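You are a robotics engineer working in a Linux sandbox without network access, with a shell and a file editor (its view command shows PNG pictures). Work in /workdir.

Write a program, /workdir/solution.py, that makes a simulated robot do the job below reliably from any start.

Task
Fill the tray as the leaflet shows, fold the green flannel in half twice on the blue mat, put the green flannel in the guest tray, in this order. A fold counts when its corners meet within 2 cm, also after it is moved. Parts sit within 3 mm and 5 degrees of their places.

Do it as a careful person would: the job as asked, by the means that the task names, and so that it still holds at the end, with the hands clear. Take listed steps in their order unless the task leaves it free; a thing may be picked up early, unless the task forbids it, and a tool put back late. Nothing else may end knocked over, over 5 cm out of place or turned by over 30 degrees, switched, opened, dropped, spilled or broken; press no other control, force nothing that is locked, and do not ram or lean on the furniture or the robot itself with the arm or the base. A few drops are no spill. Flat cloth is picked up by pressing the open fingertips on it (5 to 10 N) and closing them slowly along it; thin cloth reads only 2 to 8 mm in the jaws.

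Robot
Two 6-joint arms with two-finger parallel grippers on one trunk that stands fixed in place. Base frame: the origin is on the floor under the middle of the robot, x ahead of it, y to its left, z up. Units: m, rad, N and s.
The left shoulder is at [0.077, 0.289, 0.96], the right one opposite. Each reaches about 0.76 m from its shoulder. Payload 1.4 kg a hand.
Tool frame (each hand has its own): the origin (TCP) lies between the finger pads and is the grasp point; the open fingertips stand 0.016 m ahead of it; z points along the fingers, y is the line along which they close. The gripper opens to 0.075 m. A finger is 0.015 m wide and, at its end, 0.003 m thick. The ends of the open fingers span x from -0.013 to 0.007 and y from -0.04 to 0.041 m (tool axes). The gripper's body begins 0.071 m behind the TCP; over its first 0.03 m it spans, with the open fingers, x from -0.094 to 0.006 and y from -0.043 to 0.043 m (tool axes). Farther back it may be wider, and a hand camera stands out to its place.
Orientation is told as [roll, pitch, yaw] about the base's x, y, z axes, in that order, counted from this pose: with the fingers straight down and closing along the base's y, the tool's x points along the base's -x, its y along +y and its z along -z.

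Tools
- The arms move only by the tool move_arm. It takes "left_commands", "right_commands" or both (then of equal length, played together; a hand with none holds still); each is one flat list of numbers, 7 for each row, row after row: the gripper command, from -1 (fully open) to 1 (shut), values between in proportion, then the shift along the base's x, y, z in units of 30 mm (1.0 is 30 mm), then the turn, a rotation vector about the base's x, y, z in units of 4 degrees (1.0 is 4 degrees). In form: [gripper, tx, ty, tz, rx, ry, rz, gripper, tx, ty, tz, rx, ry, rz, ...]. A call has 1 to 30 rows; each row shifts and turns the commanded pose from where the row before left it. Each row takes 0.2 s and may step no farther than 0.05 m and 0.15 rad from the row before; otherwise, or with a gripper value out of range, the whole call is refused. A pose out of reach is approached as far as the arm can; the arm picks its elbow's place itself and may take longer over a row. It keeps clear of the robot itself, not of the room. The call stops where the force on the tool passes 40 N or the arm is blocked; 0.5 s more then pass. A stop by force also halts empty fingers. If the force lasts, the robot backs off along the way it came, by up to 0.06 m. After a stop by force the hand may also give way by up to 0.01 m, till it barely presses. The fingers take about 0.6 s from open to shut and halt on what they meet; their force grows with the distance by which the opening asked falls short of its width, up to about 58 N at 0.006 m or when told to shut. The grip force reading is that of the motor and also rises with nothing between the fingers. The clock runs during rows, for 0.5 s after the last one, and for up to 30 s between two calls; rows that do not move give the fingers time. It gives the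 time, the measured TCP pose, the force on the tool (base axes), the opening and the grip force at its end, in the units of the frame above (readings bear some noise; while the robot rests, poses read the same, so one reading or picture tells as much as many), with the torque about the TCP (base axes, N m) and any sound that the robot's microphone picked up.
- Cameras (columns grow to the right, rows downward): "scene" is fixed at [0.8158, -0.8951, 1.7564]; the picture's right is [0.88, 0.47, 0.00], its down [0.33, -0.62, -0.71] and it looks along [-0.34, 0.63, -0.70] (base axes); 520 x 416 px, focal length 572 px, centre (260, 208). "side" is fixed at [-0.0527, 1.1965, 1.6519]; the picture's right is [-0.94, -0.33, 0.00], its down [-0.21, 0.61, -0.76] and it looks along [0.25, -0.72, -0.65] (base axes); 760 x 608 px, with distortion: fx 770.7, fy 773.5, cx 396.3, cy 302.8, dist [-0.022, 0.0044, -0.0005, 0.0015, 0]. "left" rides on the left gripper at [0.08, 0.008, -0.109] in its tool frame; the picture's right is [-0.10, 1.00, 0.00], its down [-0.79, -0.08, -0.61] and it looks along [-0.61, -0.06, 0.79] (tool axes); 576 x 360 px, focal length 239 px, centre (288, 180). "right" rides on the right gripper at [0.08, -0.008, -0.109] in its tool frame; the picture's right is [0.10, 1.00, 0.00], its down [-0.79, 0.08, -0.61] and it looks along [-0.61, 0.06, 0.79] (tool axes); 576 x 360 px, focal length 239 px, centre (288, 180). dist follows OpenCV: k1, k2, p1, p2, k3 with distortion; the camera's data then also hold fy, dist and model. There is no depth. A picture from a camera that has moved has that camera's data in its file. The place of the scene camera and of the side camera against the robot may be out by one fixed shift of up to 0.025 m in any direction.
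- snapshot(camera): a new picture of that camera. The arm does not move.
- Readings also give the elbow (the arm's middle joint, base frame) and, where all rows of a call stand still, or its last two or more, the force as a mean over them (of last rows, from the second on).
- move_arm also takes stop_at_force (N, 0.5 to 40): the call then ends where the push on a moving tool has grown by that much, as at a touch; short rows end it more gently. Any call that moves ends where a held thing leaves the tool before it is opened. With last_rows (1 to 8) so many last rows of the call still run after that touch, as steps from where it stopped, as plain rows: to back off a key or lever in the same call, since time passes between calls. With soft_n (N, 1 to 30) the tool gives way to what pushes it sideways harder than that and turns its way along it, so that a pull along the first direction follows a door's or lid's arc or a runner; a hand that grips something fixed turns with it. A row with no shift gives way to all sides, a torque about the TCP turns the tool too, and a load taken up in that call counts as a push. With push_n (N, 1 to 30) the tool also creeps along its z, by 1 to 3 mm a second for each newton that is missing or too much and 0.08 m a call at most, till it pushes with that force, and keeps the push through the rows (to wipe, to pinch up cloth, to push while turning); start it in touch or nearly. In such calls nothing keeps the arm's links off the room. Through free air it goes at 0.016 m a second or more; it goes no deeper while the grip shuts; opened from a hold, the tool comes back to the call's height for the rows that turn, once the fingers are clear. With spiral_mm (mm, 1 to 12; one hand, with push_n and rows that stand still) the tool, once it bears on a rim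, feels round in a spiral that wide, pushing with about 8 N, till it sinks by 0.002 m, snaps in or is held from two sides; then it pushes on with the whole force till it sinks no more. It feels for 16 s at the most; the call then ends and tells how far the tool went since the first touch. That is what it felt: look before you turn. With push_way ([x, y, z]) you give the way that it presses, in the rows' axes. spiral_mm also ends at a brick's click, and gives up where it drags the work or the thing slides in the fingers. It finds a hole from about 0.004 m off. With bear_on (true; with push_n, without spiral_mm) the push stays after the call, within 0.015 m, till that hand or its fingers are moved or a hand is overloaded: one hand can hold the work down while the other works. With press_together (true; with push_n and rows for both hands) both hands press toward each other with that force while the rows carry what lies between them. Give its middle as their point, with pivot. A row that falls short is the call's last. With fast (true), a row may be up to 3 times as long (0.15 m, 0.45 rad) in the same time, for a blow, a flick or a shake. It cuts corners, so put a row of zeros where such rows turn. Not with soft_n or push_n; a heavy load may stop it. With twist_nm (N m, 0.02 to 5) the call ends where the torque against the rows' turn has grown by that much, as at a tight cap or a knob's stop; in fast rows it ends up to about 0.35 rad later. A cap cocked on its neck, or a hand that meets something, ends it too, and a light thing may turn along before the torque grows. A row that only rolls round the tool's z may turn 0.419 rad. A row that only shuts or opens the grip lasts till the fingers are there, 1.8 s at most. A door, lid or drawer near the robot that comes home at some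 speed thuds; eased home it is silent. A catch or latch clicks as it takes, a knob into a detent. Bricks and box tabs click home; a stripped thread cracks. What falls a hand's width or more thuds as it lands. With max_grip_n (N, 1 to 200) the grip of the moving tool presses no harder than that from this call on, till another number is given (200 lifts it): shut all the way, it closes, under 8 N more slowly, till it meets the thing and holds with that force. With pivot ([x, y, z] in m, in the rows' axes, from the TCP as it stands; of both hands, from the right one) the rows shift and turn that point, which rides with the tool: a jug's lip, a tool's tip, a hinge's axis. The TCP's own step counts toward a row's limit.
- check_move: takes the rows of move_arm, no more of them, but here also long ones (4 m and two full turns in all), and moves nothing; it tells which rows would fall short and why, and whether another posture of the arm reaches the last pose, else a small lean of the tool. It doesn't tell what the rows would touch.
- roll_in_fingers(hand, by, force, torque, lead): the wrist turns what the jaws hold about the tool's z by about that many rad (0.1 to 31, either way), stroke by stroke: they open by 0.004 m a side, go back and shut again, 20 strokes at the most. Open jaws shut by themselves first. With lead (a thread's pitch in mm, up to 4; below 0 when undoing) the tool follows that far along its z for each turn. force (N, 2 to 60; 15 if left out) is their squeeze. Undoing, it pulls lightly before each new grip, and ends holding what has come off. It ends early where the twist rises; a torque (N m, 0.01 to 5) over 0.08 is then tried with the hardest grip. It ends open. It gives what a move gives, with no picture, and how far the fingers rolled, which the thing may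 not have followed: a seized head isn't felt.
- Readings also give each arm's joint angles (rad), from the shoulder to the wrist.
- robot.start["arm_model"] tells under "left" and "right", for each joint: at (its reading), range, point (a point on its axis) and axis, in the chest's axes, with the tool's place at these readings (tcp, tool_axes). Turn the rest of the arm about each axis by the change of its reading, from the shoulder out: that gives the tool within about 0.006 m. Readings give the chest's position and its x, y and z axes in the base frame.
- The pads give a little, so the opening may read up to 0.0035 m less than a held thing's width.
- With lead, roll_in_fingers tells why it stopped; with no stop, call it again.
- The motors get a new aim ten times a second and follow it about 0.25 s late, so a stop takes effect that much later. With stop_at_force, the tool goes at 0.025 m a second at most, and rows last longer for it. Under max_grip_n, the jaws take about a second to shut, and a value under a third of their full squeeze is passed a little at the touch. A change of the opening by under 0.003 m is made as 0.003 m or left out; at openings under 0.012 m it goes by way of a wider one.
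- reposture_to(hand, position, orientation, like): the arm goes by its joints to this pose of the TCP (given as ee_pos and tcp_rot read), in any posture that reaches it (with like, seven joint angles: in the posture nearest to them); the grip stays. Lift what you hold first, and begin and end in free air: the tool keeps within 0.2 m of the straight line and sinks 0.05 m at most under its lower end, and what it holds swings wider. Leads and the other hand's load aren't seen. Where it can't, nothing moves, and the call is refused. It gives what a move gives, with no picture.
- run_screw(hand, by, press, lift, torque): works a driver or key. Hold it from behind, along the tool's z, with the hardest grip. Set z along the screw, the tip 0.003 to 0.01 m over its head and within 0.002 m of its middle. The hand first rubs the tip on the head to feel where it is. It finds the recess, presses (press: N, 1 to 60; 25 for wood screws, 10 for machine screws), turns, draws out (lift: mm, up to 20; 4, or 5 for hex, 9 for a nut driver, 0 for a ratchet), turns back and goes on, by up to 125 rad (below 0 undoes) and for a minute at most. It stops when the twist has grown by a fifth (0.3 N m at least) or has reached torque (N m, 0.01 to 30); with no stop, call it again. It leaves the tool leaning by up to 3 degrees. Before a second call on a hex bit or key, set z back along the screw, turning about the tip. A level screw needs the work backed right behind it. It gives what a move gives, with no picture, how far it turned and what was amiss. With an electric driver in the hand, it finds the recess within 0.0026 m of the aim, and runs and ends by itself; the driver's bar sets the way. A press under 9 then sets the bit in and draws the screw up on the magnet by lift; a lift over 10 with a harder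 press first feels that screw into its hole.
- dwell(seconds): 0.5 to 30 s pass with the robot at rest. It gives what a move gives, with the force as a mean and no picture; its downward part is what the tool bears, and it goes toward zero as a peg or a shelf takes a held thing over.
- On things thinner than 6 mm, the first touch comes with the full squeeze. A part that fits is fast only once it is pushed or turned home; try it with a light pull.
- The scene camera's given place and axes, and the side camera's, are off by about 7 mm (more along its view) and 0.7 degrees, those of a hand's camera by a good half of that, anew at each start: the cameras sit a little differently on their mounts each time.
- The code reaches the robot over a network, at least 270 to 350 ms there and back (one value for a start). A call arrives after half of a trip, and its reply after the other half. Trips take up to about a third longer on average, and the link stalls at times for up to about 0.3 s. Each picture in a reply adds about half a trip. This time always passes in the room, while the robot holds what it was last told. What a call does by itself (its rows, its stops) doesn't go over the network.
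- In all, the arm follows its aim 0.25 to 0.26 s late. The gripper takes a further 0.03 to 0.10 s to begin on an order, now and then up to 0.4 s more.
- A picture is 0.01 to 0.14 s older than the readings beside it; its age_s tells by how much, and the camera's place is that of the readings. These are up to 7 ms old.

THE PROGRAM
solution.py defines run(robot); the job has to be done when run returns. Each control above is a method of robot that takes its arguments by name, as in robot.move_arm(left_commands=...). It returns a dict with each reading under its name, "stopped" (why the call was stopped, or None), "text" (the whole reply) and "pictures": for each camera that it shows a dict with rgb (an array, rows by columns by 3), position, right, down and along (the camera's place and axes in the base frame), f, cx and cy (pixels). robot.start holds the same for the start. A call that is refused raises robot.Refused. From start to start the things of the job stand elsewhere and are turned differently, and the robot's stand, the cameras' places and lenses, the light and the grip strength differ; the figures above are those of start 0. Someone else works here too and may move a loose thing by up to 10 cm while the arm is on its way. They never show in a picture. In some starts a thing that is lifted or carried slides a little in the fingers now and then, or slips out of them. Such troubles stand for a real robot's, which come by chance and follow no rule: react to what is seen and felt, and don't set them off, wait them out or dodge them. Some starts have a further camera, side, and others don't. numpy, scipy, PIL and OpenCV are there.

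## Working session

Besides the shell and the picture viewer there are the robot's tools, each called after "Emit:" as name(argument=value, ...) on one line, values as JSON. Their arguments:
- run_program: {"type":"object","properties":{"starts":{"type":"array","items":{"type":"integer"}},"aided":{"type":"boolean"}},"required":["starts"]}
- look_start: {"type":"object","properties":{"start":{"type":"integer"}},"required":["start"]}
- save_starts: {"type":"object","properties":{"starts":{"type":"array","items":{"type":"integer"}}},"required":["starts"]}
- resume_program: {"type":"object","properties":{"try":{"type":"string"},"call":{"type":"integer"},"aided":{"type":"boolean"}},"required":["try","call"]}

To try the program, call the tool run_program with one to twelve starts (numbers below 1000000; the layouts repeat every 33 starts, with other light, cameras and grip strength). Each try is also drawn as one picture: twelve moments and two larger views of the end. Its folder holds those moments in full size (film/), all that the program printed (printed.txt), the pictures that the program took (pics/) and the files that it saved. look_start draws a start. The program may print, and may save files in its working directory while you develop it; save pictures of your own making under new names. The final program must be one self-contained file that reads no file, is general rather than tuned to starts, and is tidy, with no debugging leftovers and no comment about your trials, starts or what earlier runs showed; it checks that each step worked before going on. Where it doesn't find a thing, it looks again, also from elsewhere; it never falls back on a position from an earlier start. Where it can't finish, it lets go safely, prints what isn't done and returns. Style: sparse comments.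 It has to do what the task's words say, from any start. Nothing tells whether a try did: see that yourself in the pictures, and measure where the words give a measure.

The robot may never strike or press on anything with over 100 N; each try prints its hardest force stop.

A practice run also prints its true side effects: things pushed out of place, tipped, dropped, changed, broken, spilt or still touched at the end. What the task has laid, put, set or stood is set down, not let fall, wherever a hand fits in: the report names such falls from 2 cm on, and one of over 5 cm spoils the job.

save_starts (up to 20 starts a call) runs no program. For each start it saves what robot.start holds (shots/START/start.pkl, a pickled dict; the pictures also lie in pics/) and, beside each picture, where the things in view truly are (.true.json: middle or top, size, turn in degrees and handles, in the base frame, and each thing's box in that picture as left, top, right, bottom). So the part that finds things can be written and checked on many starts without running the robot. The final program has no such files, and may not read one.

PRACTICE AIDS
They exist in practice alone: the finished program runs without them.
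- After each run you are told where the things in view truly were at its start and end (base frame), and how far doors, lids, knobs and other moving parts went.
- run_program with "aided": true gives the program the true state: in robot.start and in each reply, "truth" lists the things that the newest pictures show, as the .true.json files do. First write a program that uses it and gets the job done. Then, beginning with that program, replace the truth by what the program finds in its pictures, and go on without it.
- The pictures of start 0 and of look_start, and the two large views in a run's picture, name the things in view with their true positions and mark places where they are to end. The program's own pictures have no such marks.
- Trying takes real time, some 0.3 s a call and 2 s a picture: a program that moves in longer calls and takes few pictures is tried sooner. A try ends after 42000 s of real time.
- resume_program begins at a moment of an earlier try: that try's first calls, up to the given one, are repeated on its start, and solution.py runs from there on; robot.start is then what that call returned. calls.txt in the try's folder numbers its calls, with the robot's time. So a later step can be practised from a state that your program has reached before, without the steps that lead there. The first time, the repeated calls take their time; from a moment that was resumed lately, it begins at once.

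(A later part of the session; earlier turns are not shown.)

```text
truly, at the end (base frame, m): green mini bottle middle [0.493, -0.27, 0.781], turned 44.0 degrees; orange mini bottle middle [0.632, -0.248, 0.781], turned -66.0 degrees; pink mini bottle middle [0.412, -0.263, 0.781], turned -133.0 degrees; mini toothpaste middle [0.359, -0.259, 0.782], turned 18.0 degrees; teal dish middle [0.255, -0.175, 0.749], turned -85.0 degrees; lilac soap middle [0.351, -0.166, 0.751], turned -73.0 degrees; china pot middle [0.438, -0.202, 0.762], turned 179.0 degrees; red votive candle middle [0.52, -0.198, 0.754], turned -72.0 degrees; bamboo lid middle [0.292, -0.282, 0.753], turned 86.0 degrees; green flannel middle [0.42, 0.279, 0.763], its own corners [[0.503, 0.301, 0.744], [0.423, 0.254, 0.743], [0.488, 0.253, 0.749], [0.329, 0.399, 0.743]], 22% lying open; blue mat top [0.43, 0.425, 0.74], turned 90.0 degrees; guest tray top [0.348, 0.0, 0.748], turned -90.0 degrees; folded pink t-shirt middle [0.396, 0.811, 0.79], turned -90.0 degrees; folded cream t-shirt middle [0.399, 0.804, 0.77], turned -89.0 degrees; folded blue t-shirt middle [0.403, 0.808, 0.75], turned -91.0 degrees
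Traceback (most recent call last):
  File "solution.py", line 3460, in run
    try: _run(Spy(robot))
         ~~~~^^^^^^^^^^^^
  File "solution.py", line 3422, in run
    _job(robot)
    ~~~~^^^^^^^
  File "solution.py", line 2947, in run
    do_job(rig, undone)
    ~~~~~~^^^^^^^^^^^^^
  File "solution.py", line 2931, in do_job
    get_bearings(rig)
    ~~~~~~~~~~~~^^^^^
  File "solution.py", line 3388, in get_bearings
    say('world', rig.world.tray, rig.world.mat, DEV.get('tray'))
    ~~~^^^^^^^^^^^^^^^^^^^^^^^^^^^^^^^^^^^^^^^^^^^^^^^^^^^^^^^^^
  File "solution.py", line 3431, in say
    with open('say.txt', 'a') as f: print(f'[{DEV["n"]} {DEV["t"]:.0f}s]', *a, file=f)
                                    ~~~~~^^^^^^^^^^^^^^^^^^^^^^^^^^^^^^^^^^^^^^^^^^^^^
TypeError: print() got an unexpected keyword argument 'file'

During handling of the above exception, another exception occurred:

Traceback (most recent call last):
  File "solution.py", line 3462, in run
    say(traceback.format_exc())
    ~~~^^^^^^^^^^^^^^^^^^^^^^^^
  File "solution.py", line 3431, in say
    with open('say.txt', 'a') as f: print(f'[{DEV["n"]} {DEV["t"]:.0f}s]', *a, file=f)
                                    ~~~~~^^^^^^^^^^^^^^^^^^^^^^^^^^^^^^^^^^^^^^^^^^^^^
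TypeError: print() got an unexpected keyword argument 'file'

start 149: the program crashed; ended at 58 s after 28 calls; force stops 0; side effects: none; picture: runs/050_start149/film.png
truly, at the start (base frame, m): green mini bottle middle [0.608, -0.195, 0.781], turned 86.0 degrees; orange mini bottle middle [0.545, -0.221, 0.781], turned 28.0 degrees; pink mini bottle middle [0.622, -0.257, 0.781], turned 45.0 degrees; mini toothpaste middle [0.514, -0.142, 0.782], turned -74.0 degrees; teal dish middle [0.34, -0.158, 0.749], turned -102.0 degrees; lilac soap middle [0.443, -0.136, 0.751], turned 40.0 degrees; china pot middle [0.423, -0.246, 0.762], turned -12.0 degrees; red votive candle middle [0.627, -0.104, 0.754], turned -66.0 degrees; bamboo lid middle [0.338, -0.257, 0.753], turned -134.0 degrees; green flannel middle [0.415, 0.357, 0.763], its own corners [[0.526, 0.358, 0.752], [0.407, 0.325, 0.743], [0.455, 0.3, 0.761], [0.383, 0.503, 0.743]], 23% lying open; blue mat top [0.48, 0.475, 0.74], turned 90.0 degrees; guest tray top [0.398, 0.05, 0.748], turned -90.0 degrees; guest tray middle [0.455, 0.05, 0.754], turned -90.0 degrees
truly, at the end (base frame, m): green mini bottle middle [0.608, -0.195, 0.781], turned 86.0 degrees; orange mini bottle middle [0.545, -0.221, 0.781], turned 28.0 degrees; pink mini bottle middle [0.622, -0.257, 0.781], turned 45.0 degrees; mini toothpaste middle [0.514, -0.142, 0.782], turned -74.0 degrees; teal dish middle [0.34, -0.158, 0.749], turned -102.0 degrees; lilac soap middle [0.443, -0.136, 0.751], turned 40.0 degrees; china pot middle [0.423, -0.246, 0.762], turned -12.0 degrees; red votive candle middle [0.627, -0.104, 0.754], turned -66.0 degrees; bamboo lid middle [0.338, -0.257, 0.753], turned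 -134.0 degrees; green flannel middle [0.415, 0.357, 0.763], its own corners [[0.526, 0.358, 0.752], [0.407, 0.325, 0.743], [0.455, 0.3, 0.761], [0.383, 0.503, 0.743]], 23% lying open; blue mat top [0.48, 0.475, 0.74], turned 90.0 degrees; folded pink t-shirt middle [0.446, 0.861, 0.79], turned -90.0 degrees; folded cream t-shirt middle [0.449, 0.854, 0.77], turned -89.0 degrees; folded blue t-shirt middle [0.453, 0.858, 0.75], turned -91.0 degrees
Traceback (most recent call last):
  File "solution.py", line 3460, in run
    try: _run(Spy(robot))
         ~~~~^^^^^^^^^^^^
  File "solution.py", line 3422, in run
    _job(robot)
    ~~~~^^^^^^^
  File "solution.py", line 2947, in run
    do_job(rig, undone)
    ~~~~~~^^^^^^^^^^^^^
  File "solution.py", line 2931, in do_job
    get_bearings(rig)
    ~~~~~~~~~~~~^^^^^
  File "solution.py", line 3388, in get_bearings
    say('world', rig.world.tray, rig.world.mat, DEV.get('tray'))
    ~~~^^^^^^^^^^^^^^^^^^^^^^^^^^^^^^^^^^^^^^^^^^^^^^^^^^^^^^^^^
  File "solution.py", line 3431, in say
    with open('say.txt', 'a') as f: print(f'[{DEV["n"]} {DEV["t"]:.0f}s]', *a, file=f)
                                    ~~~~~^^^^^^^^^^^^^^^^^^^^^^^^^^^^^^^^^^^^^^^^^^^^^
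TypeError: print() got an unexpected keyword argument 'file'

During handling of the above exception, another exception occurred:

Traceback (most recent call last):
  File "solution.py", line 3462, in run
    say(traceback.format_exc())
    ~~~^^^^^^^^^^^^^^^^^^^^^^^^
  File "solution.py", line 3431, in say
    with open('say.txt', 'a') as f: print(f'[{DEV["n"]} {DEV["t"]:.0f}s]', *a, file=f)
                                    ~~~~~^^^^^^^^^^^^^^^^^^^^^^^^^^^^^^^^^^^^^^^^^^^^^
TypeError: print() got an unexpected keyword argument 'file'

start 151: the program crashed; ended at 55 s after 28 calls; force stops 0; side effects: none; picture: runs/050_start151/film.png
truly, at the start (base frame, m): green mini bottle middle [0.356, -0.378, 0.781], turned 49.0 degrees; orange mini bottle middle [0.526, -0.308, 0.781], turned -173.0 degrees; pink mini bottle middle [0.415, -0.385, 0.781], turned -98.0 degrees; mini toothpaste middle [0.541, -0.244, 0.782], turned -72.0 degrees; teal dish middle [0.312, -0.28, 0.749], turned -98.0 degrees; lilac soap middle [0.439, -0.316, 0.751], turned -93.0 degrees; china pot middle [0.615, -0.345, 0.762], turned -156.0 degrees; red votive candle middle [0.444, -0.247, 0.754], turned 174.0 degrees; bamboo lid middle [0.516, -0.367, 0.753], turned -84.0 degrees; green flannel middle [0.422, 0.2, 0.763], its own corners [[0.506, 0.278, 0.743], [0.437, 0.168, 0.743], [0.488, 0.17, 0.753], [0.308, 0.301, 0.743]], 24% lying open; blue mat top [0.48, 0.325, 0.74], turned 90.0 degrees; guest tray top [0.398, -0.1, 0.748], turned -90.0 degrees; guest tray middle [0.455, -0.1, 0.754], turned -90.0 degrees
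truly, at the end (base frame, m): green mini bottle middle [0.356, -0.378, 0.781], turned 49.0 degrees; orange mini bottle middle [0.526, -0.308, 0.781], turned -173.0 degrees; pink mini bottle middle [0.415, -0.385, 0.781], turned -98.0 degrees; mini toothpaste middle [0.541, -0.244, 0.782], turned -72.0 degrees; teal dish middle [0.312, -0.28, 0.749], turned -98.0 degrees; lilac soap middle [0.439, -0.316, 0.751], turned -93.0 degrees; china pot middle [0.615, -0.345, 0.762], turned -156.0 degrees; red votive candle middle [0.444, -0.247, 0.754], turned 174.0 degrees; bamboo lid middle [0.516, -0.367, 0.753], turned -84.0 degrees; green flannel middle [0.422, 0.2, 0.763], its own corners [[0.506, 0.278, 0.743], [0.437, 0.168, 0.743], [0.488, 0.17, 0.753], [0.308, 0.301, 0.743]], 24% lying open; blue mat top [0.48, 0.325, 0.74], turned 90.0 degrees; guest tray top [0.398, -0.1, 0.748], turned -90.0 degrees; folded pink t-shirt middle [0.446, 0.711, 0.79], turned -90.0 degrees; folded cream t-shirt middle [0.449, 0.704, 0.77], turned -89.0 degrees; folded blue t-shirt middle [0.453, 0.708, 0.75], turned -91.0 degrees; blue bath cup middle [0.325, 0.865, 0.756], turned 90.0 degrees
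Traceback (most recent call last):
  File "solution.py", line 3460, in run
    try: _run(Spy(robot))
         ~~~~^^^^^^^^^^^^
  File "solution.py", line 3422, in run
    _job(robot)
    ~~~~^^^^^^^
  File "solution.py", line 2947, in run
    do_job(rig, undone)
    ~~~~~~^^^^^^^^^^^^^
  File "solution.py", line 2931, in do_job
    get_bearings(rig)
    ~~~~~~~~~~~~^^^^^
  File "solution.py", line 3388, in get_bearings
    say('world', rig.world.tray, rig.world.mat, DEV.get('tray'))
    ~~~^^^^^^^^^^^^^^^^^^^^^^^^^^^^^^^^^^^^^^^^^^^^^^^^^^^^^^^^^
  File "solution.py", line 3431, in say
    with open('say.txt', 'a') as f: print(f'[{DEV["n"]} {DEV["t"]:.0f}s]', *a, file=f)
                                    ~~~~~^^^^^^^^^^^^^^^^^^^^^^^^^^^^^^^^^^^^^^^^^^^^^
TypeError: print() got an unexpected keyword argument 'file'

During handling of the above exception, another exception occurred:

Traceback (most recent call last):
  File "solution.py", line 3462, in run
    say(traceback.format_exc())
    ~~~^^^^^^^^^^^^^^^^^^^^^^^^
  File "solution.py", line 3431, in say
    with open('say.txt', 'a') as f: print(f'[{DEV["n"]} {DEV["t"]:.0f}s]', *a, file=f)
                                    ~~~~~^^^^^^^^^^^^^^^^^^^^^^^^^^^^^^^^^^^^^^^^^^^^^
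TypeError: print() got an unexpected keyword argument 'file'

start 153: the program crashed; ended at 57 s after 28 calls; force stops 0; side effects: none; picture: runs/050_start153/film.png
truly, at the start (base frame, m): green mini bottle middle [0.418, -0.152, 0.781], turned 149.0 degrees; orange mini bottle middle [0.691, -0.219, 0.781], turned -23.0 degrees; pink mini bottle middle [0.532, -0.168, 0.781], turned 144.0 degrees; mini toothpaste middle [0.613, -0.107, 0.782], turned -53.0 degrees; teal dish middle [0.328, -0.13, 0.749], turned -71.0 degrees; lilac soap middle [0.501, -0.101, 0.751], turned 162.0 degrees; china pot middle [0.594, -0.19, 0.762], turned -179.0 degrees; red votive candle middle [0.541, -0.289, 0.754], turned 107.0 degrees; bamboo lid middle [0.332, -0.257, 0.753], turned -98.0 degrees; green flannel middle [0.555, 0.359, 0.762], its own corners [[0.671, 0.36, 0.743], [0.549, 0.329, 0.743], [0.594, 0.298, 0.767], [0.519, 0.506, 0.743]], 24% lying open; blue mat top [0.48, 0.475, 0.74], turned 90.0 degrees; guest tray top [0.398, 0.05, 0.748], turned -90.0 degrees; guest tray middle [0.455, 0.05, 0.754], turned -90.0 degrees
truly, at the end (base frame, m): green mini bottle middle [0.418, -0.152, 0.781], turned 149.0 degrees; orange mini bottle middle [0.691, -0.219, 0.781], turned -23.0 degrees; pink mini bottle middle [0.532, -0.168, 0.781], turned 144.0 degrees; mini toothpaste middle [0.613, -0.107, 0.782], turned -53.0 degrees; teal dish middle [0.328, -0.13, 0.749], turned -71.0 degrees; lilac soap middle [0.501, -0.101, 0.751], turned 162.0 degrees; china pot middle [0.594, -0.19, 0.762], turned -179.0 degrees; red votive candle middle [0.541, -0.289, 0.754], turned 107.0 degrees; bamboo lid middle [0.332, -0.257, 0.753],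 turned -98.0 degrees; green flannel middle [0.555, 0.359, 0.762], its own corners [[0.671, 0.36, 0.743], [0.549, 0.329, 0.743], [0.594, 0.298, 0.767], [0.519, 0.506, 0.743]], 24% lying open; blue mat top [0.48, 0.475, 0.74], turned 90.0 degrees; guest tray top [0.398, 0.05, 0.748], turned -90.0 degrees; folded pink t-shirt middle [0.445, 0.861, 0.79], turned -90.0 degrees; folded cream t-shirt middle [0.449, 0.854, 0.77], turned -89.0 degrees; folded blue t-shirt middle [0.452, 0.858, 0.75], turned -91.0 degrees
Traceback (most recent call last):
  File "solution.py", line 3460, in run
    try: _run(Spy(robot))
         ~~~~^^^^^^^^^^^^
  File "solution.py", line 3422, in run
    _job(robot)
    ~~~~^^^^^^^
  File "solution.py", line 2947, in run
    do_job(rig, undone)
    ~~~~~~^^^^^^^^^^^^^
  File "solution.py", line 2931, in do_job
    get_bearings(rig)
    ~~~~~~~~~~~~^^^^^
  File "solution.py", line 3388, in get_bearings
    say('world', rig.world.tray, rig.world.mat, DEV.get('tray'))
    ~~~^^^^^^^^^^^^^^^^^^^^^^^^^^^^^^^^^^^^^^^^^^^^^^^^^^^^^^^^^
  File "solution.py", line 3431, in say
    with open('say.txt', 'a') as f: print(f'[{DEV["n"]} {DEV["t"]:.0f}s]', *a, file=f)
                                    ~~~~~^^^^^^^^^^^^^^^^^^^^^^^^^^^^^^^^^^^^^^^^^^^^^
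TypeError: print() got an unexpected keyword argument 'file'

During handling of the above exception, another exception occurred:

Traceback (most recent call last):
  File "solution.py", line 3462, in run
    say(traceback.format_exc())
    ~~~^^^^^^^^^^^^^^^^^^^^^^^^
  File "solution.py", line 3431, in say
    with open('say.txt', 'a') as f: print(f'[{DEV["n"]} {DEV["t"]:.0f}s]', *a, file=f)
                                    ~~~~~^^^^^^^^^^^^^^^^^^^^^^^^^^^^^^^^^^^^^^^^^^^^^
TypeError: print() got an unexpected keyword argument 'file'

start 155: the program crashed; ended at 56 s after 28 calls; force stops 0; side effects: none; picture: runs/050_start155/film.png
truly, at the start (base frame, m): green mini bottle middle [0.646, -0.334, 0.781], turned -125.0 degrees; orange mini bottle middle [0.621, -0.249, 0.781], turned 155.0 degrees; pink mini bottle middle [0.492, -0.329, 0.781], turned 74.0 degrees; mini toothpaste middle [0.549, -0.197, 0.782], turned -153.0 degrees; teal dish middle [0.417, -0.333, 0.749], turned 95.0 degrees; lilac soap middle [0.349, -0.223, 0.751], turned -169.0 degrees; china pot middle [0.572, -0.342, 0.762], turned 162.0 degrees; red votive candle middle [0.431, -0.244, 0.754], turned -138.0 degrees; bamboo lid middle [0.512, -0.269, 0.753], turned -90.0 degrees; green flannel middle [0.497, 0.212, 0.763], its own corners [[0.566, 0.304, 0.744], [0.511, 0.179, 0.744], [0.564, 0.181, 0.751], [0.383, 0.312, 0.743]], 24% lying open; blue mat top [0.48, 0.375, 0.74], turned 90.0 degrees; guest tray top [0.398, -0.05, 0.748], turned -90.0 degrees; guest tray middle [0.455, -0.05, 0.754], turned -90.0 degrees
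truly, at the end (base frame, m): green mini bottle middle [0.646, -0.334, 0.781], turned -125.0 degrees; orange mini bottle middle [0.621, -0.249, 0.781], turned 155.0 degrees; pink mini bottle middle [0.492, -0.329, 0.781], turned 74.0 degrees; mini toothpaste middle [0.549, -0.197, 0.782], turned -153.0 degrees; teal dish middle [0.417, -0.333, 0.749], turned 95.0 degrees; lilac soap middle [0.349, -0.223, 0.751], turned -169.0 degrees; china pot middle [0.572, -0.342, 0.762], turned 162.0 degrees; red votive candle middle [0.431, -0.244, 0.754], turned -138.0 degrees; bamboo lid middle [0.512, -0.269, 0.753], turned -90.0 degrees; green flannel middle [0.497, 0.212, 0.763], its own corners [[0.566, 0.304, 0.744], [0.511, 0.179, 0.744], [0.564, 0.181, 0.751], [0.383, 0.312, 0.743]], 24% lying open; blue mat top [0.48, 0.375, 0.74], turned 90.0 degrees; guest tray top [0.398, -0.05, 0.748], turned -90.0 degrees; folded pink t-shirt middle [0.446, 0.761, 0.79], turned -90.0 degrees; folded cream t-shirt middle [0.449, 0.754, 0.77], turned -89.0 degrees; folded blue t-shirt middle [0.453, 0.758, 0.75], turned -91.0 degrees; blue bath cup middle [0.325, 0.915, 0.756], turned 90.0 degrees
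Traceback (most recent call last):
  File "solution.py", line 3460, in run
    try: _run(Spy(robot))
         ~~~~^^^^^^^^^^^^
  File "solution.py", line 3422, in run
    _job(robot)
    ~~~~^^^^^^^
  File "solution.py", line 2947, in run
    do_job(rig, undone)
    ~~~~~~^^^^^^^^^^^^^
  File "solution.py", line 2931, in do_job
    get_bearings(rig)
    ~~~~~~~~~~~~^^^^^
  File "solution.py", line 3388, in get_bearings
    say('world', rig.world.tray, rig.world.mat, DEV.get('tray'))
    ~~~^^^^^^^^^^^^^^^^^^^^^^^^^^^^^^^^^^^^^^^^^^^^^^^^^^^^^^^^^
  File "solution.py", line 3431, in say
    with open('say.txt', 'a') as f: print(f'[{DEV["n"]} {DEV["t"]:.0f}s]', *a, file=f)
                                    ~~~~~^^^^^^^^^^^^^^^^^^^^^^^^^^^^^^^^^^^^^^^^^^^^^
TypeError: print() got an unexpected keyword argument 'file'

During handling of the above exception, another exception occurred:

Traceback (most recent call last):
  File "solution.py", line 3462, in run
    say(traceback.format_exc())
    ~~~^^^^^^^^^^^^^^^^^^^^^^^^
  File "solution.py", line 3431, in say
    with open('say.txt', 'a') as f: print(f'[{DEV["n"]} {DEV["t"]:.0f}s]', *a, file=f)
                                    ~~~~~^^^^^^^^^^^^^^^^^^^^^^^^^^^^^^^^^^^^^^^^^^^^^
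TypeError: print() got an unexpected keyword argument 'file'

start 157: the program crashed; ended at 56 s after 28 calls; force stops 0; side effects: none; picture: runs/050_start157/film.png
truly, at the start (base frame, m): green mini bottle middle [0.598, -0.312, 0.781], turned 60.0 degrees; orange mini bottle middle [0.533, -0.313, 0.781], turned 141.0 degrees; pink mini bottle middle [0.541, -0.38, 0.781], turned -144.0 degrees; mini toothpaste middle [0.623, -0.227, 0.782], turned -175.0 degrees; teal dish middle [0.316, -0.258, 0.749], turned -95.0 degrees; lilac soap middle [0.43, -0.279, 0.751], turned 3.0 degrees; china pot middle [0.408, -0.338, 0.762], turned 92.0 degrees; red votive candle middle [0.553, -0.231, 0.754], turned -21.0 degrees; bamboo lid middle [0.331, -0.378, 0.753], turned -46.0 degrees; green flannel middle [0.511, 0.299, 0.764], its own corners [[0.586, 0.33, 0.756], [0.523, 0.265, 0.743], [0.576, 0.266, 0.75], [0.396, 0.397, 0.743]], 22% lying open; blue mat top [0.48, 0.375, 0.74], turned 90.0 degrees; guest tray top [0.398, -0.05, 0.748], turned -90.0 degrees; guest tray middle [0.455, -0.05, 0.754], turned -90.0 degrees
truly, at the end (base frame, m): green mini bottle middle [0.598, -0.312, 0.781], turned 60.0 degrees; orange mini bottle middle [0.533, -0.313, 0.781], turned 141.0 degrees; pink mini bottle middle [0.541, -0.38, 0.781], turned -144.0 degrees; mini toothpaste middle [0.623, -0.227, 0.782], turned -175.0 degrees; teal dish middle [0.316, -0.258, 0.749], turned -95.0 degrees; lilac soap middle [0.43, -0.279, 0.751], turned 3.0 degrees; china pot middle [0.408, -0.338, 0.762], turned 92.0 degrees; red votive candle middle [0.553, -0.231, 0.754], turned -21.0 degrees; bamboo lid middle [0.331, -0.378, 0.753], turned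 -46.0 degrees; green flannel middle [0.511, 0.299, 0.764], its own corners [[0.586, 0.33, 0.756], [0.523, 0.265, 0.743], [0.576, 0.266, 0.75], [0.396, 0.397, 0.743]], 22% lying open; blue mat top [0.48, 0.375, 0.74], turned 90.0 degrees; guest tray top [0.398, -0.05, 0.748], turned -90.0 degrees; folded pink t-shirt middle [0.446, 0.761, 0.79], turned -90.0 degrees; folded cream t-shirt middle [0.449, 0.754, 0.77], turned -89.0 degrees; folded blue t-shirt middle [0.453, 0.758, 0.75], turned -91.0 degrees
Traceback (most recent call last):
  File "solution.py", line 3460, in run
    try: _run(Spy(robot))
         ~~~~^^^^^^^^^^^^
  File "solution.py", line 3422, in run
    _job(robot)
    ~~~~^^^^^^^
  File "solution.py", line 2947, in run
    do_job(rig, undone)
    ~~~~~~^^^^^^^^^^^^^
  File "solution.py", line 2931, in do_job
    get_bearings(rig)
    ~~~~~~~~~~~~^^^^^
  File "solution.py", line 3388, in get_bearings
    say('world', rig.world.tray, rig.world.mat, DEV.get('tray'))
    ~~~^^^^^^^^^^^^^^^^^^^^^^^^^^^^^^^^^^^^^^^^^^^^^^^^^^^^^^^^^
  File "solution.py", line 3431, in say
    with open('say.txt', 'a') as f: print(f'[{DEV["n"]} {DEV["t"]:.0f}s]', *a, file=f)
                                    ~~~~~^^^^^^^^^^^^^^^^^^^^^^^^^^^^^^^^^^^^^^^^^^^^^
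TypeError: print() got an unexpected keyword argument 'file'

During handling of the above exception, another exception occurred:

Traceback (most recent call last):
  File "solution.py", line 3462, in run
    say(traceback.format_exc())
    ~~~^^^^^^^^^^^^^^^^^^^^^^^^
  File "solution.py", line 3431, in say
    with open('say.txt', 'a') as f: print(f'[{DEV["n"]} {DEV["t"]:.0f}s]', *a, file=f)
                                    ~~~~~^^^^^^^^^^^^^^^^^^^^^^^^^^^^^^^^^^^^^^^^^^^^^
TypeError: print() got an unexpected keyword argument 'file'

start 160: the program crashed; ended at 54 s after 28 calls; force stops 0; side effects: none; picture: runs/050_start160/film.png
truly, at the start (base frame, m): green mini bottle middle [0.446, -0.373, 0.781], turned 179.0 degrees; orange mini bottle middle [0.712, -0.323, 0.781], turned 106.0 degrees; pink mini bottle middle [0.58, -0.302, 0.781], turned -31.0 degrees; mini toothpaste middle [0.64, -0.375, 0.782], turned 83.0 degrees; teal dish middle [0.364, -0.229, 0.749], turned -63.0 degrees; lilac soap middle [0.518, -0.217, 0.751], turned -134.0 degrees; china pot middle [0.486, -0.309, 0.762], turned 143.0 degrees; red votive candle middle [0.646, -0.299, 0.754], turned 99.0 degrees; bamboo lid middle [0.355, -0.334, 0.753], turned 92.0 degrees; green flannel middle [0.602, 0.266, 0.761], its own corners [[0.706, 0.307, 0.744], [0.604, 0.227, 0.742], [0.665, 0.197, 0.746], [0.526, 0.403, 0.743]], 26% lying open; blue mat top [0.53, 0.375, 0.74], turned 90.0 degrees; guest tray top [0.448, -0.05, 0.748], turned -90.0 degrees; guest tray middle [0.505, -0.05, 0.754], turned -90.0 degrees
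truly, at the end (base frame, m): green mini bottle middle [0.446, -0.373, 0.781], turned 179.0 degrees; orange mini bottle middle [0.712, -0.323, 0.781], turned 106.0 degrees; pink mini bottle middle [0.58, -0.302, 0.781], turned -31.0 degrees; mini toothpaste middle [0.64, -0.375, 0.782], turned 83.0 degrees; teal dish middle [0.364, -0.229, 0.749], turned -63.0 degrees; lilac soap middle [0.518, -0.217, 0.751], turned -134.0 degrees; china pot middle [0.486, -0.309, 0.762], turned 143.0 degrees; red votive candle middle [0.646, -0.299, 0.754], turned 99.0 degrees; bamboo lid middle [0.355, -0.334, 0.753], turned 92.0 degrees; green flannel middle [0.602, 0.266, 0.761], its own corners [[0.706, 0.307, 0.744], [0.604, 0.227, 0.742], [0.665, 0.197, 0.746], [0.526, 0.403, 0.743]], 26% lying open; blue mat top [0.53, 0.375, 0.74], turned 90.0 degrees; guest tray top [0.448, -0.05, 0.748], turned -90.0 degrees; folded pink t-shirt middle [0.496, 0.761, 0.79], turned -90.0 degrees; folded cream t-shirt middle [0.499, 0.754, 0.77], turned -89.0 degrees; folded blue t-shirt middle [0.503, 0.758, 0.75], turned -91.0 degrees
Traceback (most recent call last):
  File "solution.py", line 3460, in run
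    try: _run(Spy(robot))
         ~~~~^^^^^^^^^^^^
  File "solution.py", line 3422, in run
    _job(robot)
    ~~~~^^^^^^^
  File "solution.py", line 2947, in run
    do_job(rig, undone)
    ~~~~~~^^^^^^^^^^^^^
  File "solution.py", line 2931, in do_job
    get_bearings(rig)
    ~~~~~~~~~~~~^^^^^
  File "solution.py", line 3388, in get_bearings
    say('world', rig.world.tray, rig.world.mat, DEV.get('tray'))
    ~~~^^^^^^^^^^^^^^^^^^^^^^^^^^^^^^^^^^^^^^^^^^^^^^^^^^^^^^^^^
  File "solution.py", line 3431, in say
    with open('say.txt', 'a') as f: print(f'[{DEV["n"]} {DEV["t"]:.0f}s]', *a, file=f)
                                    ~~~~~^^^^^^^^^^^^^^^^^^^^^^^^^^^^^^^^^^^^^^^^^^^^^
TypeError: print() got an unexpected keyword argument 'file'

During handling of the above exception, another exception occurred:

Traceback (most recent call last):
  File "solution.py", line 3462, in run
    say(traceback.format_exc())
    ~~~^^^^^^^^^^^^^^^^^^^^^^^^
  File "solution.py", line 3431, in say
    with open('say.txt', 'a') as f: print(f'[{DEV["n"]} {DEV["t"]:.0f}s]', *a, file=f)
                                    ~~~~~^^^^^^^^^^^^^^^^^^^^^^^^^^^^^^^^^^^^^^^^^^^^^
TypeError: print() got an unexpected keyword argument 'file'

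start 162: the program crashed; ended at 58 s after 28 calls; force stops 0; side effects: none; picture: runs/050_start162/film.png
truly, at the start (base frame, m): green mini bottle middle [0.54, -0.191, 0.781], turned 6.0 degrees; orange mini bottle middle [0.652, -0.211, 0.781], turned -180.0 degrees; pink mini bottle middle [0.667, -0.308, 0.781], turned 117.0 degrees; mini toothpaste middle [0.446, -0.198, 0.782], turned -131.0 degrees; teal dish middle [0.545, -0.294, 0.749], turned -177.0 degrees; lilac soap middle [0.427, -0.27, 0.751], turned -101.0 degrees; china pot middle [0.349, -0.361, 0.762], turned 150.0 degrees; red votive candle middle [0.567, -0.365, 0.754], turned 149.0 degrees; bamboo lid middle [0.356, -0.279, 0.753], turned 114.0 degrees; green flannel middle [0.557, 0.307, 0.763], its own corners [[0.671, 0.331, 0.745], [0.552, 0.273, 0.743], [0.596, 0.244, 0.745], [0.51, 0.455, 0.743]], 23% lying open; blue mat top [0.53, 0.375, 0.74], turned 90.0 degrees; guest tray top [0.448, -0.05, 0.748], turned -90.0 degrees; guest tray middle [0.505, -0.05, 0.754], turned -90.0 degrees
truly, at the end (base frame, m): green mini bottle middle [0.54, -0.191, 0.781], turned 6.0 degrees; orange mini bottle middle [0.652, -0.211, 0.781], turned -180.0 degrees; pink mini bottle middle [0.667, -0.308, 0.781], turned 117.0 degrees; mini toothpaste middle [0.446, -0.198, 0.782], turned -131.0 degrees; teal dish middle [0.545, -0.294, 0.749], turned -177.0 degrees; lilac soap middle [0.427, -0.27, 0.751], turned -101.0 degrees; china pot middle [0.349, -0.361, 0.762], turned 150.0 degrees; red votive candle middle [0.567, -0.365, 0.754], turned 149.0 degrees; bamboo lid middle [0.356, -0.279, 0.753], turned 114.0 degrees; green flannel middle [0.557, 0.307,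 0.763], its own corners [[0.671, 0.331, 0.745], [0.552, 0.273, 0.743], [0.596, 0.244, 0.745], [0.51, 0.455, 0.743]], 23% lying open; blue mat top [0.53, 0.375, 0.74], turned 90.0 degrees; guest tray top [0.448, -0.05, 0.748], turned -90.0 degrees; folded pink t-shirt middle [0.496, 0.761, 0.79], turned -90.0 degrees; folded cream t-shirt middle [0.499, 0.754, 0.77], turned -89.0 degrees; folded blue t-shirt middle [0.503, 0.758, 0.75], turned -91.0 degrees; blue bath cup middle [0.375, 0.915, 0.756], turned 90.0 degrees
Traceback (most recent call last):
  File "solution.py", line 3460, in run
    try: _run(Spy(robot))
         ~~~~^^^^^^^^^^^^
  File "solution.py", line 3422, in run
    _job(robot)
    ~~~~^^^^^^^
  File "solution.py", line 2947, in run
    do_job(rig, undone)
    ~~~~~~^^^^^^^^^^^^^
  File "solution.py", line 2931, in do_job
    get_bearings(rig)
    ~~~~~~~~~~~~^^^^^
  File "solution.py", line 3388, in get_bearings
    say('world', rig.world.tray, rig.world.mat, DEV.get('tray'))
    ~~~^^^^^^^^^^^^^^^^^^^^^^^^^^^^^^^^^^^^^^^^^^^^^^^^^^^^^^^^^
  File "solution.py", line 3431, in say
    with open('say.txt', 'a') as f: print(f'[{DEV["n"]} {DEV["t"]:.0f}s]', *a, file=f)
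                                    ~~~~~^^^^^^^^^^^^^^^^^^^^^^^^^^^^^^^^^^^^^^^^^^^^^
TypeError: print() got an unexpected keyword argument 'file'

During handling of the above exception, another exception occurred:

Traceback (most recent call last):
  File "solution.py", line 3462, in run
    say(traceback.format_exc())
    ~~~^^^^^^^^^^^^^^^^^^^^^^^^
  File "solution.py", line 3431, in say
    with open('say.txt', 'a') as f: print(f'[{DEV["n"]} {DEV["t"]:.0f}s]', *a, file=f)
                                    ~~~~~^^^^^^^^^^^^^^^^^^^^^^^^^^^^^^^^^^^^^^^^^^^^^
TypeError: print() got an unexpected keyword argument 'file'

start 164: the program crashed; ended at 56 s after 28 calls; force stops 0; side effects: none; picture: runs/050_start164/film.png
truly, at the start (base frame, m): green mini bottle middle [0.607, -0.206, 0.781], turned 141.0 degrees; orange mini bottle middle [0.662, -0.159, 0.781], turned 88.0 degrees; pink mini bottle middle [0.611, -0.133, 0.781], turned 14.0 degrees; mini toothpaste middle [0.62, -0.262, 0.782], turned -124.0 degrees; teal dish middle [0.314, -0.118, 0.749], turned -24.0 degrees; lilac soap middle [0.421, -0.133, 0.751], turned -102.0 degrees; china pot middle [0.408, -0.225, 0.762], turned -53.0 degrees; red votive candle middle [0.534, -0.14, 0.754], turned 56.0 degrees; bamboo lid middle [0.32, -0.23, 0.753], turned 100.0 degrees; green flannel middle [0.436, 0.388, 0.763], its own corners [[0.546, 0.405, 0.744], [0.428, 0.353, 0.744], [0.474, 0.314, 0.743], [0.387, 0.54, 0.745]], 25% lying open; blue mat top [0.48, 0.475, 0.74], turned 90.0 degrees; guest tray top [0.398, 0.05, 0.748], turned -90.0 degrees; guest tray middle [0.455, 0.05, 0.754], turned -90.0 degrees
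truly, at the end (base frame, m): green mini bottle middle [0.607, -0.206, 0.781], turned 141.0 degrees; orange mini bottle middle [0.662, -0.159, 0.781], turned 88.0 degrees; pink mini bottle middle [0.611, -0.133, 0.781], turned 14.0 degrees; mini toothpaste middle [0.62, -0.262, 0.782], turned -124.0 degrees; teal dish middle [0.314, -0.118, 0.749], turned -24.0 degrees; lilac soap middle [0.421, -0.133, 0.751], turned -102.0 degrees; china pot middle [0.408, -0.225, 0.762], turned -53.0 degrees; red votive candle middle [0.534, -0.14, 0.754], turned 56.0 degrees; bamboo lid middle [0.32, -0.23, 0.753], turned 100.0 degrees; green flannel middle [0.436, 0.388, 0.763], its own corners [[0.546, 0.405, 0.744], [0.428, 0.353, 0.744], [0.474, 0.314, 0.743], [0.387, 0.54, 0.745]], 25% lying open; blue mat top [0.48, 0.475, 0.74], turned 90.0 degrees; guest tray top [0.398, 0.05, 0.748], turned -90.0 degrees; folded pink t-shirt middle [0.445, 0.861, 0.79], turned -90.0 degrees; folded cream t-shirt middle [0.449, 0.854, 0.77], turned -89.0 degrees; folded blue t-shirt middle [0.452, 0.858, 0.75], turned -91.0 degrees
Traceback (most recent call last):
  File "solution.py", line 3460, in run
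    try: _run(Spy(robot))
         ~~~~^^^^^^^^^^^^
  File "solution.py", line 3422, in run
    _job(robot)
    ~~~~^^^^^^^
  File "solution.py", line 2947, in run
    do_job(rig, undone)
    ~~~~~~^^^^^^^^^^^^^
  File "solution.py", line 2931, in do_job
    get_bearings(rig)
    ~~~~~~~~~~~~^^^^^
  File "solution.py", line 3388, in get_bearings
    say('world', rig.world.tray, rig.world.mat, DEV.get('tray'))
    ~~~^^^^^^^^^^^^^^^^^^^^^^^^^^^^^^^^^^^^^^^^^^^^^^^^^^^^^^^^^
  File "solution.py", line 3431, in say
    with open('say.txt', 'a') as f: print(f'[{DEV["n"]} {DEV["t"]:.0f}s]', *a, file=f)
                                    ~~~~~^^^^^^^^^^^^^^^^^^^^^^^^^^^^^^^^^^^^^^^^^^^^^
TypeError: print() got an unexpected keyword argument 'file'

During handling of the above exception, another exception occurred:

Traceback (most recent call last):
  File "solution.py", line 3462, in run
    say(traceback.format_exc())
    ~~~^^^^^^^^^^^^^^^^^^^^^^^^
  File "solution.py", line 3431, in say
    with open('say.txt', 'a') as f: print(f'[{DEV["n"]} {DEV["t"]:.0f}s]', *a, file=f)
                                    ~~~~~^^^^^^^^^^^^^^^^^^^^^^^^^^^^^^^^^^^^^^^^^^^^^
TypeError: print() got an unexpected keyword argument 'file'
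```

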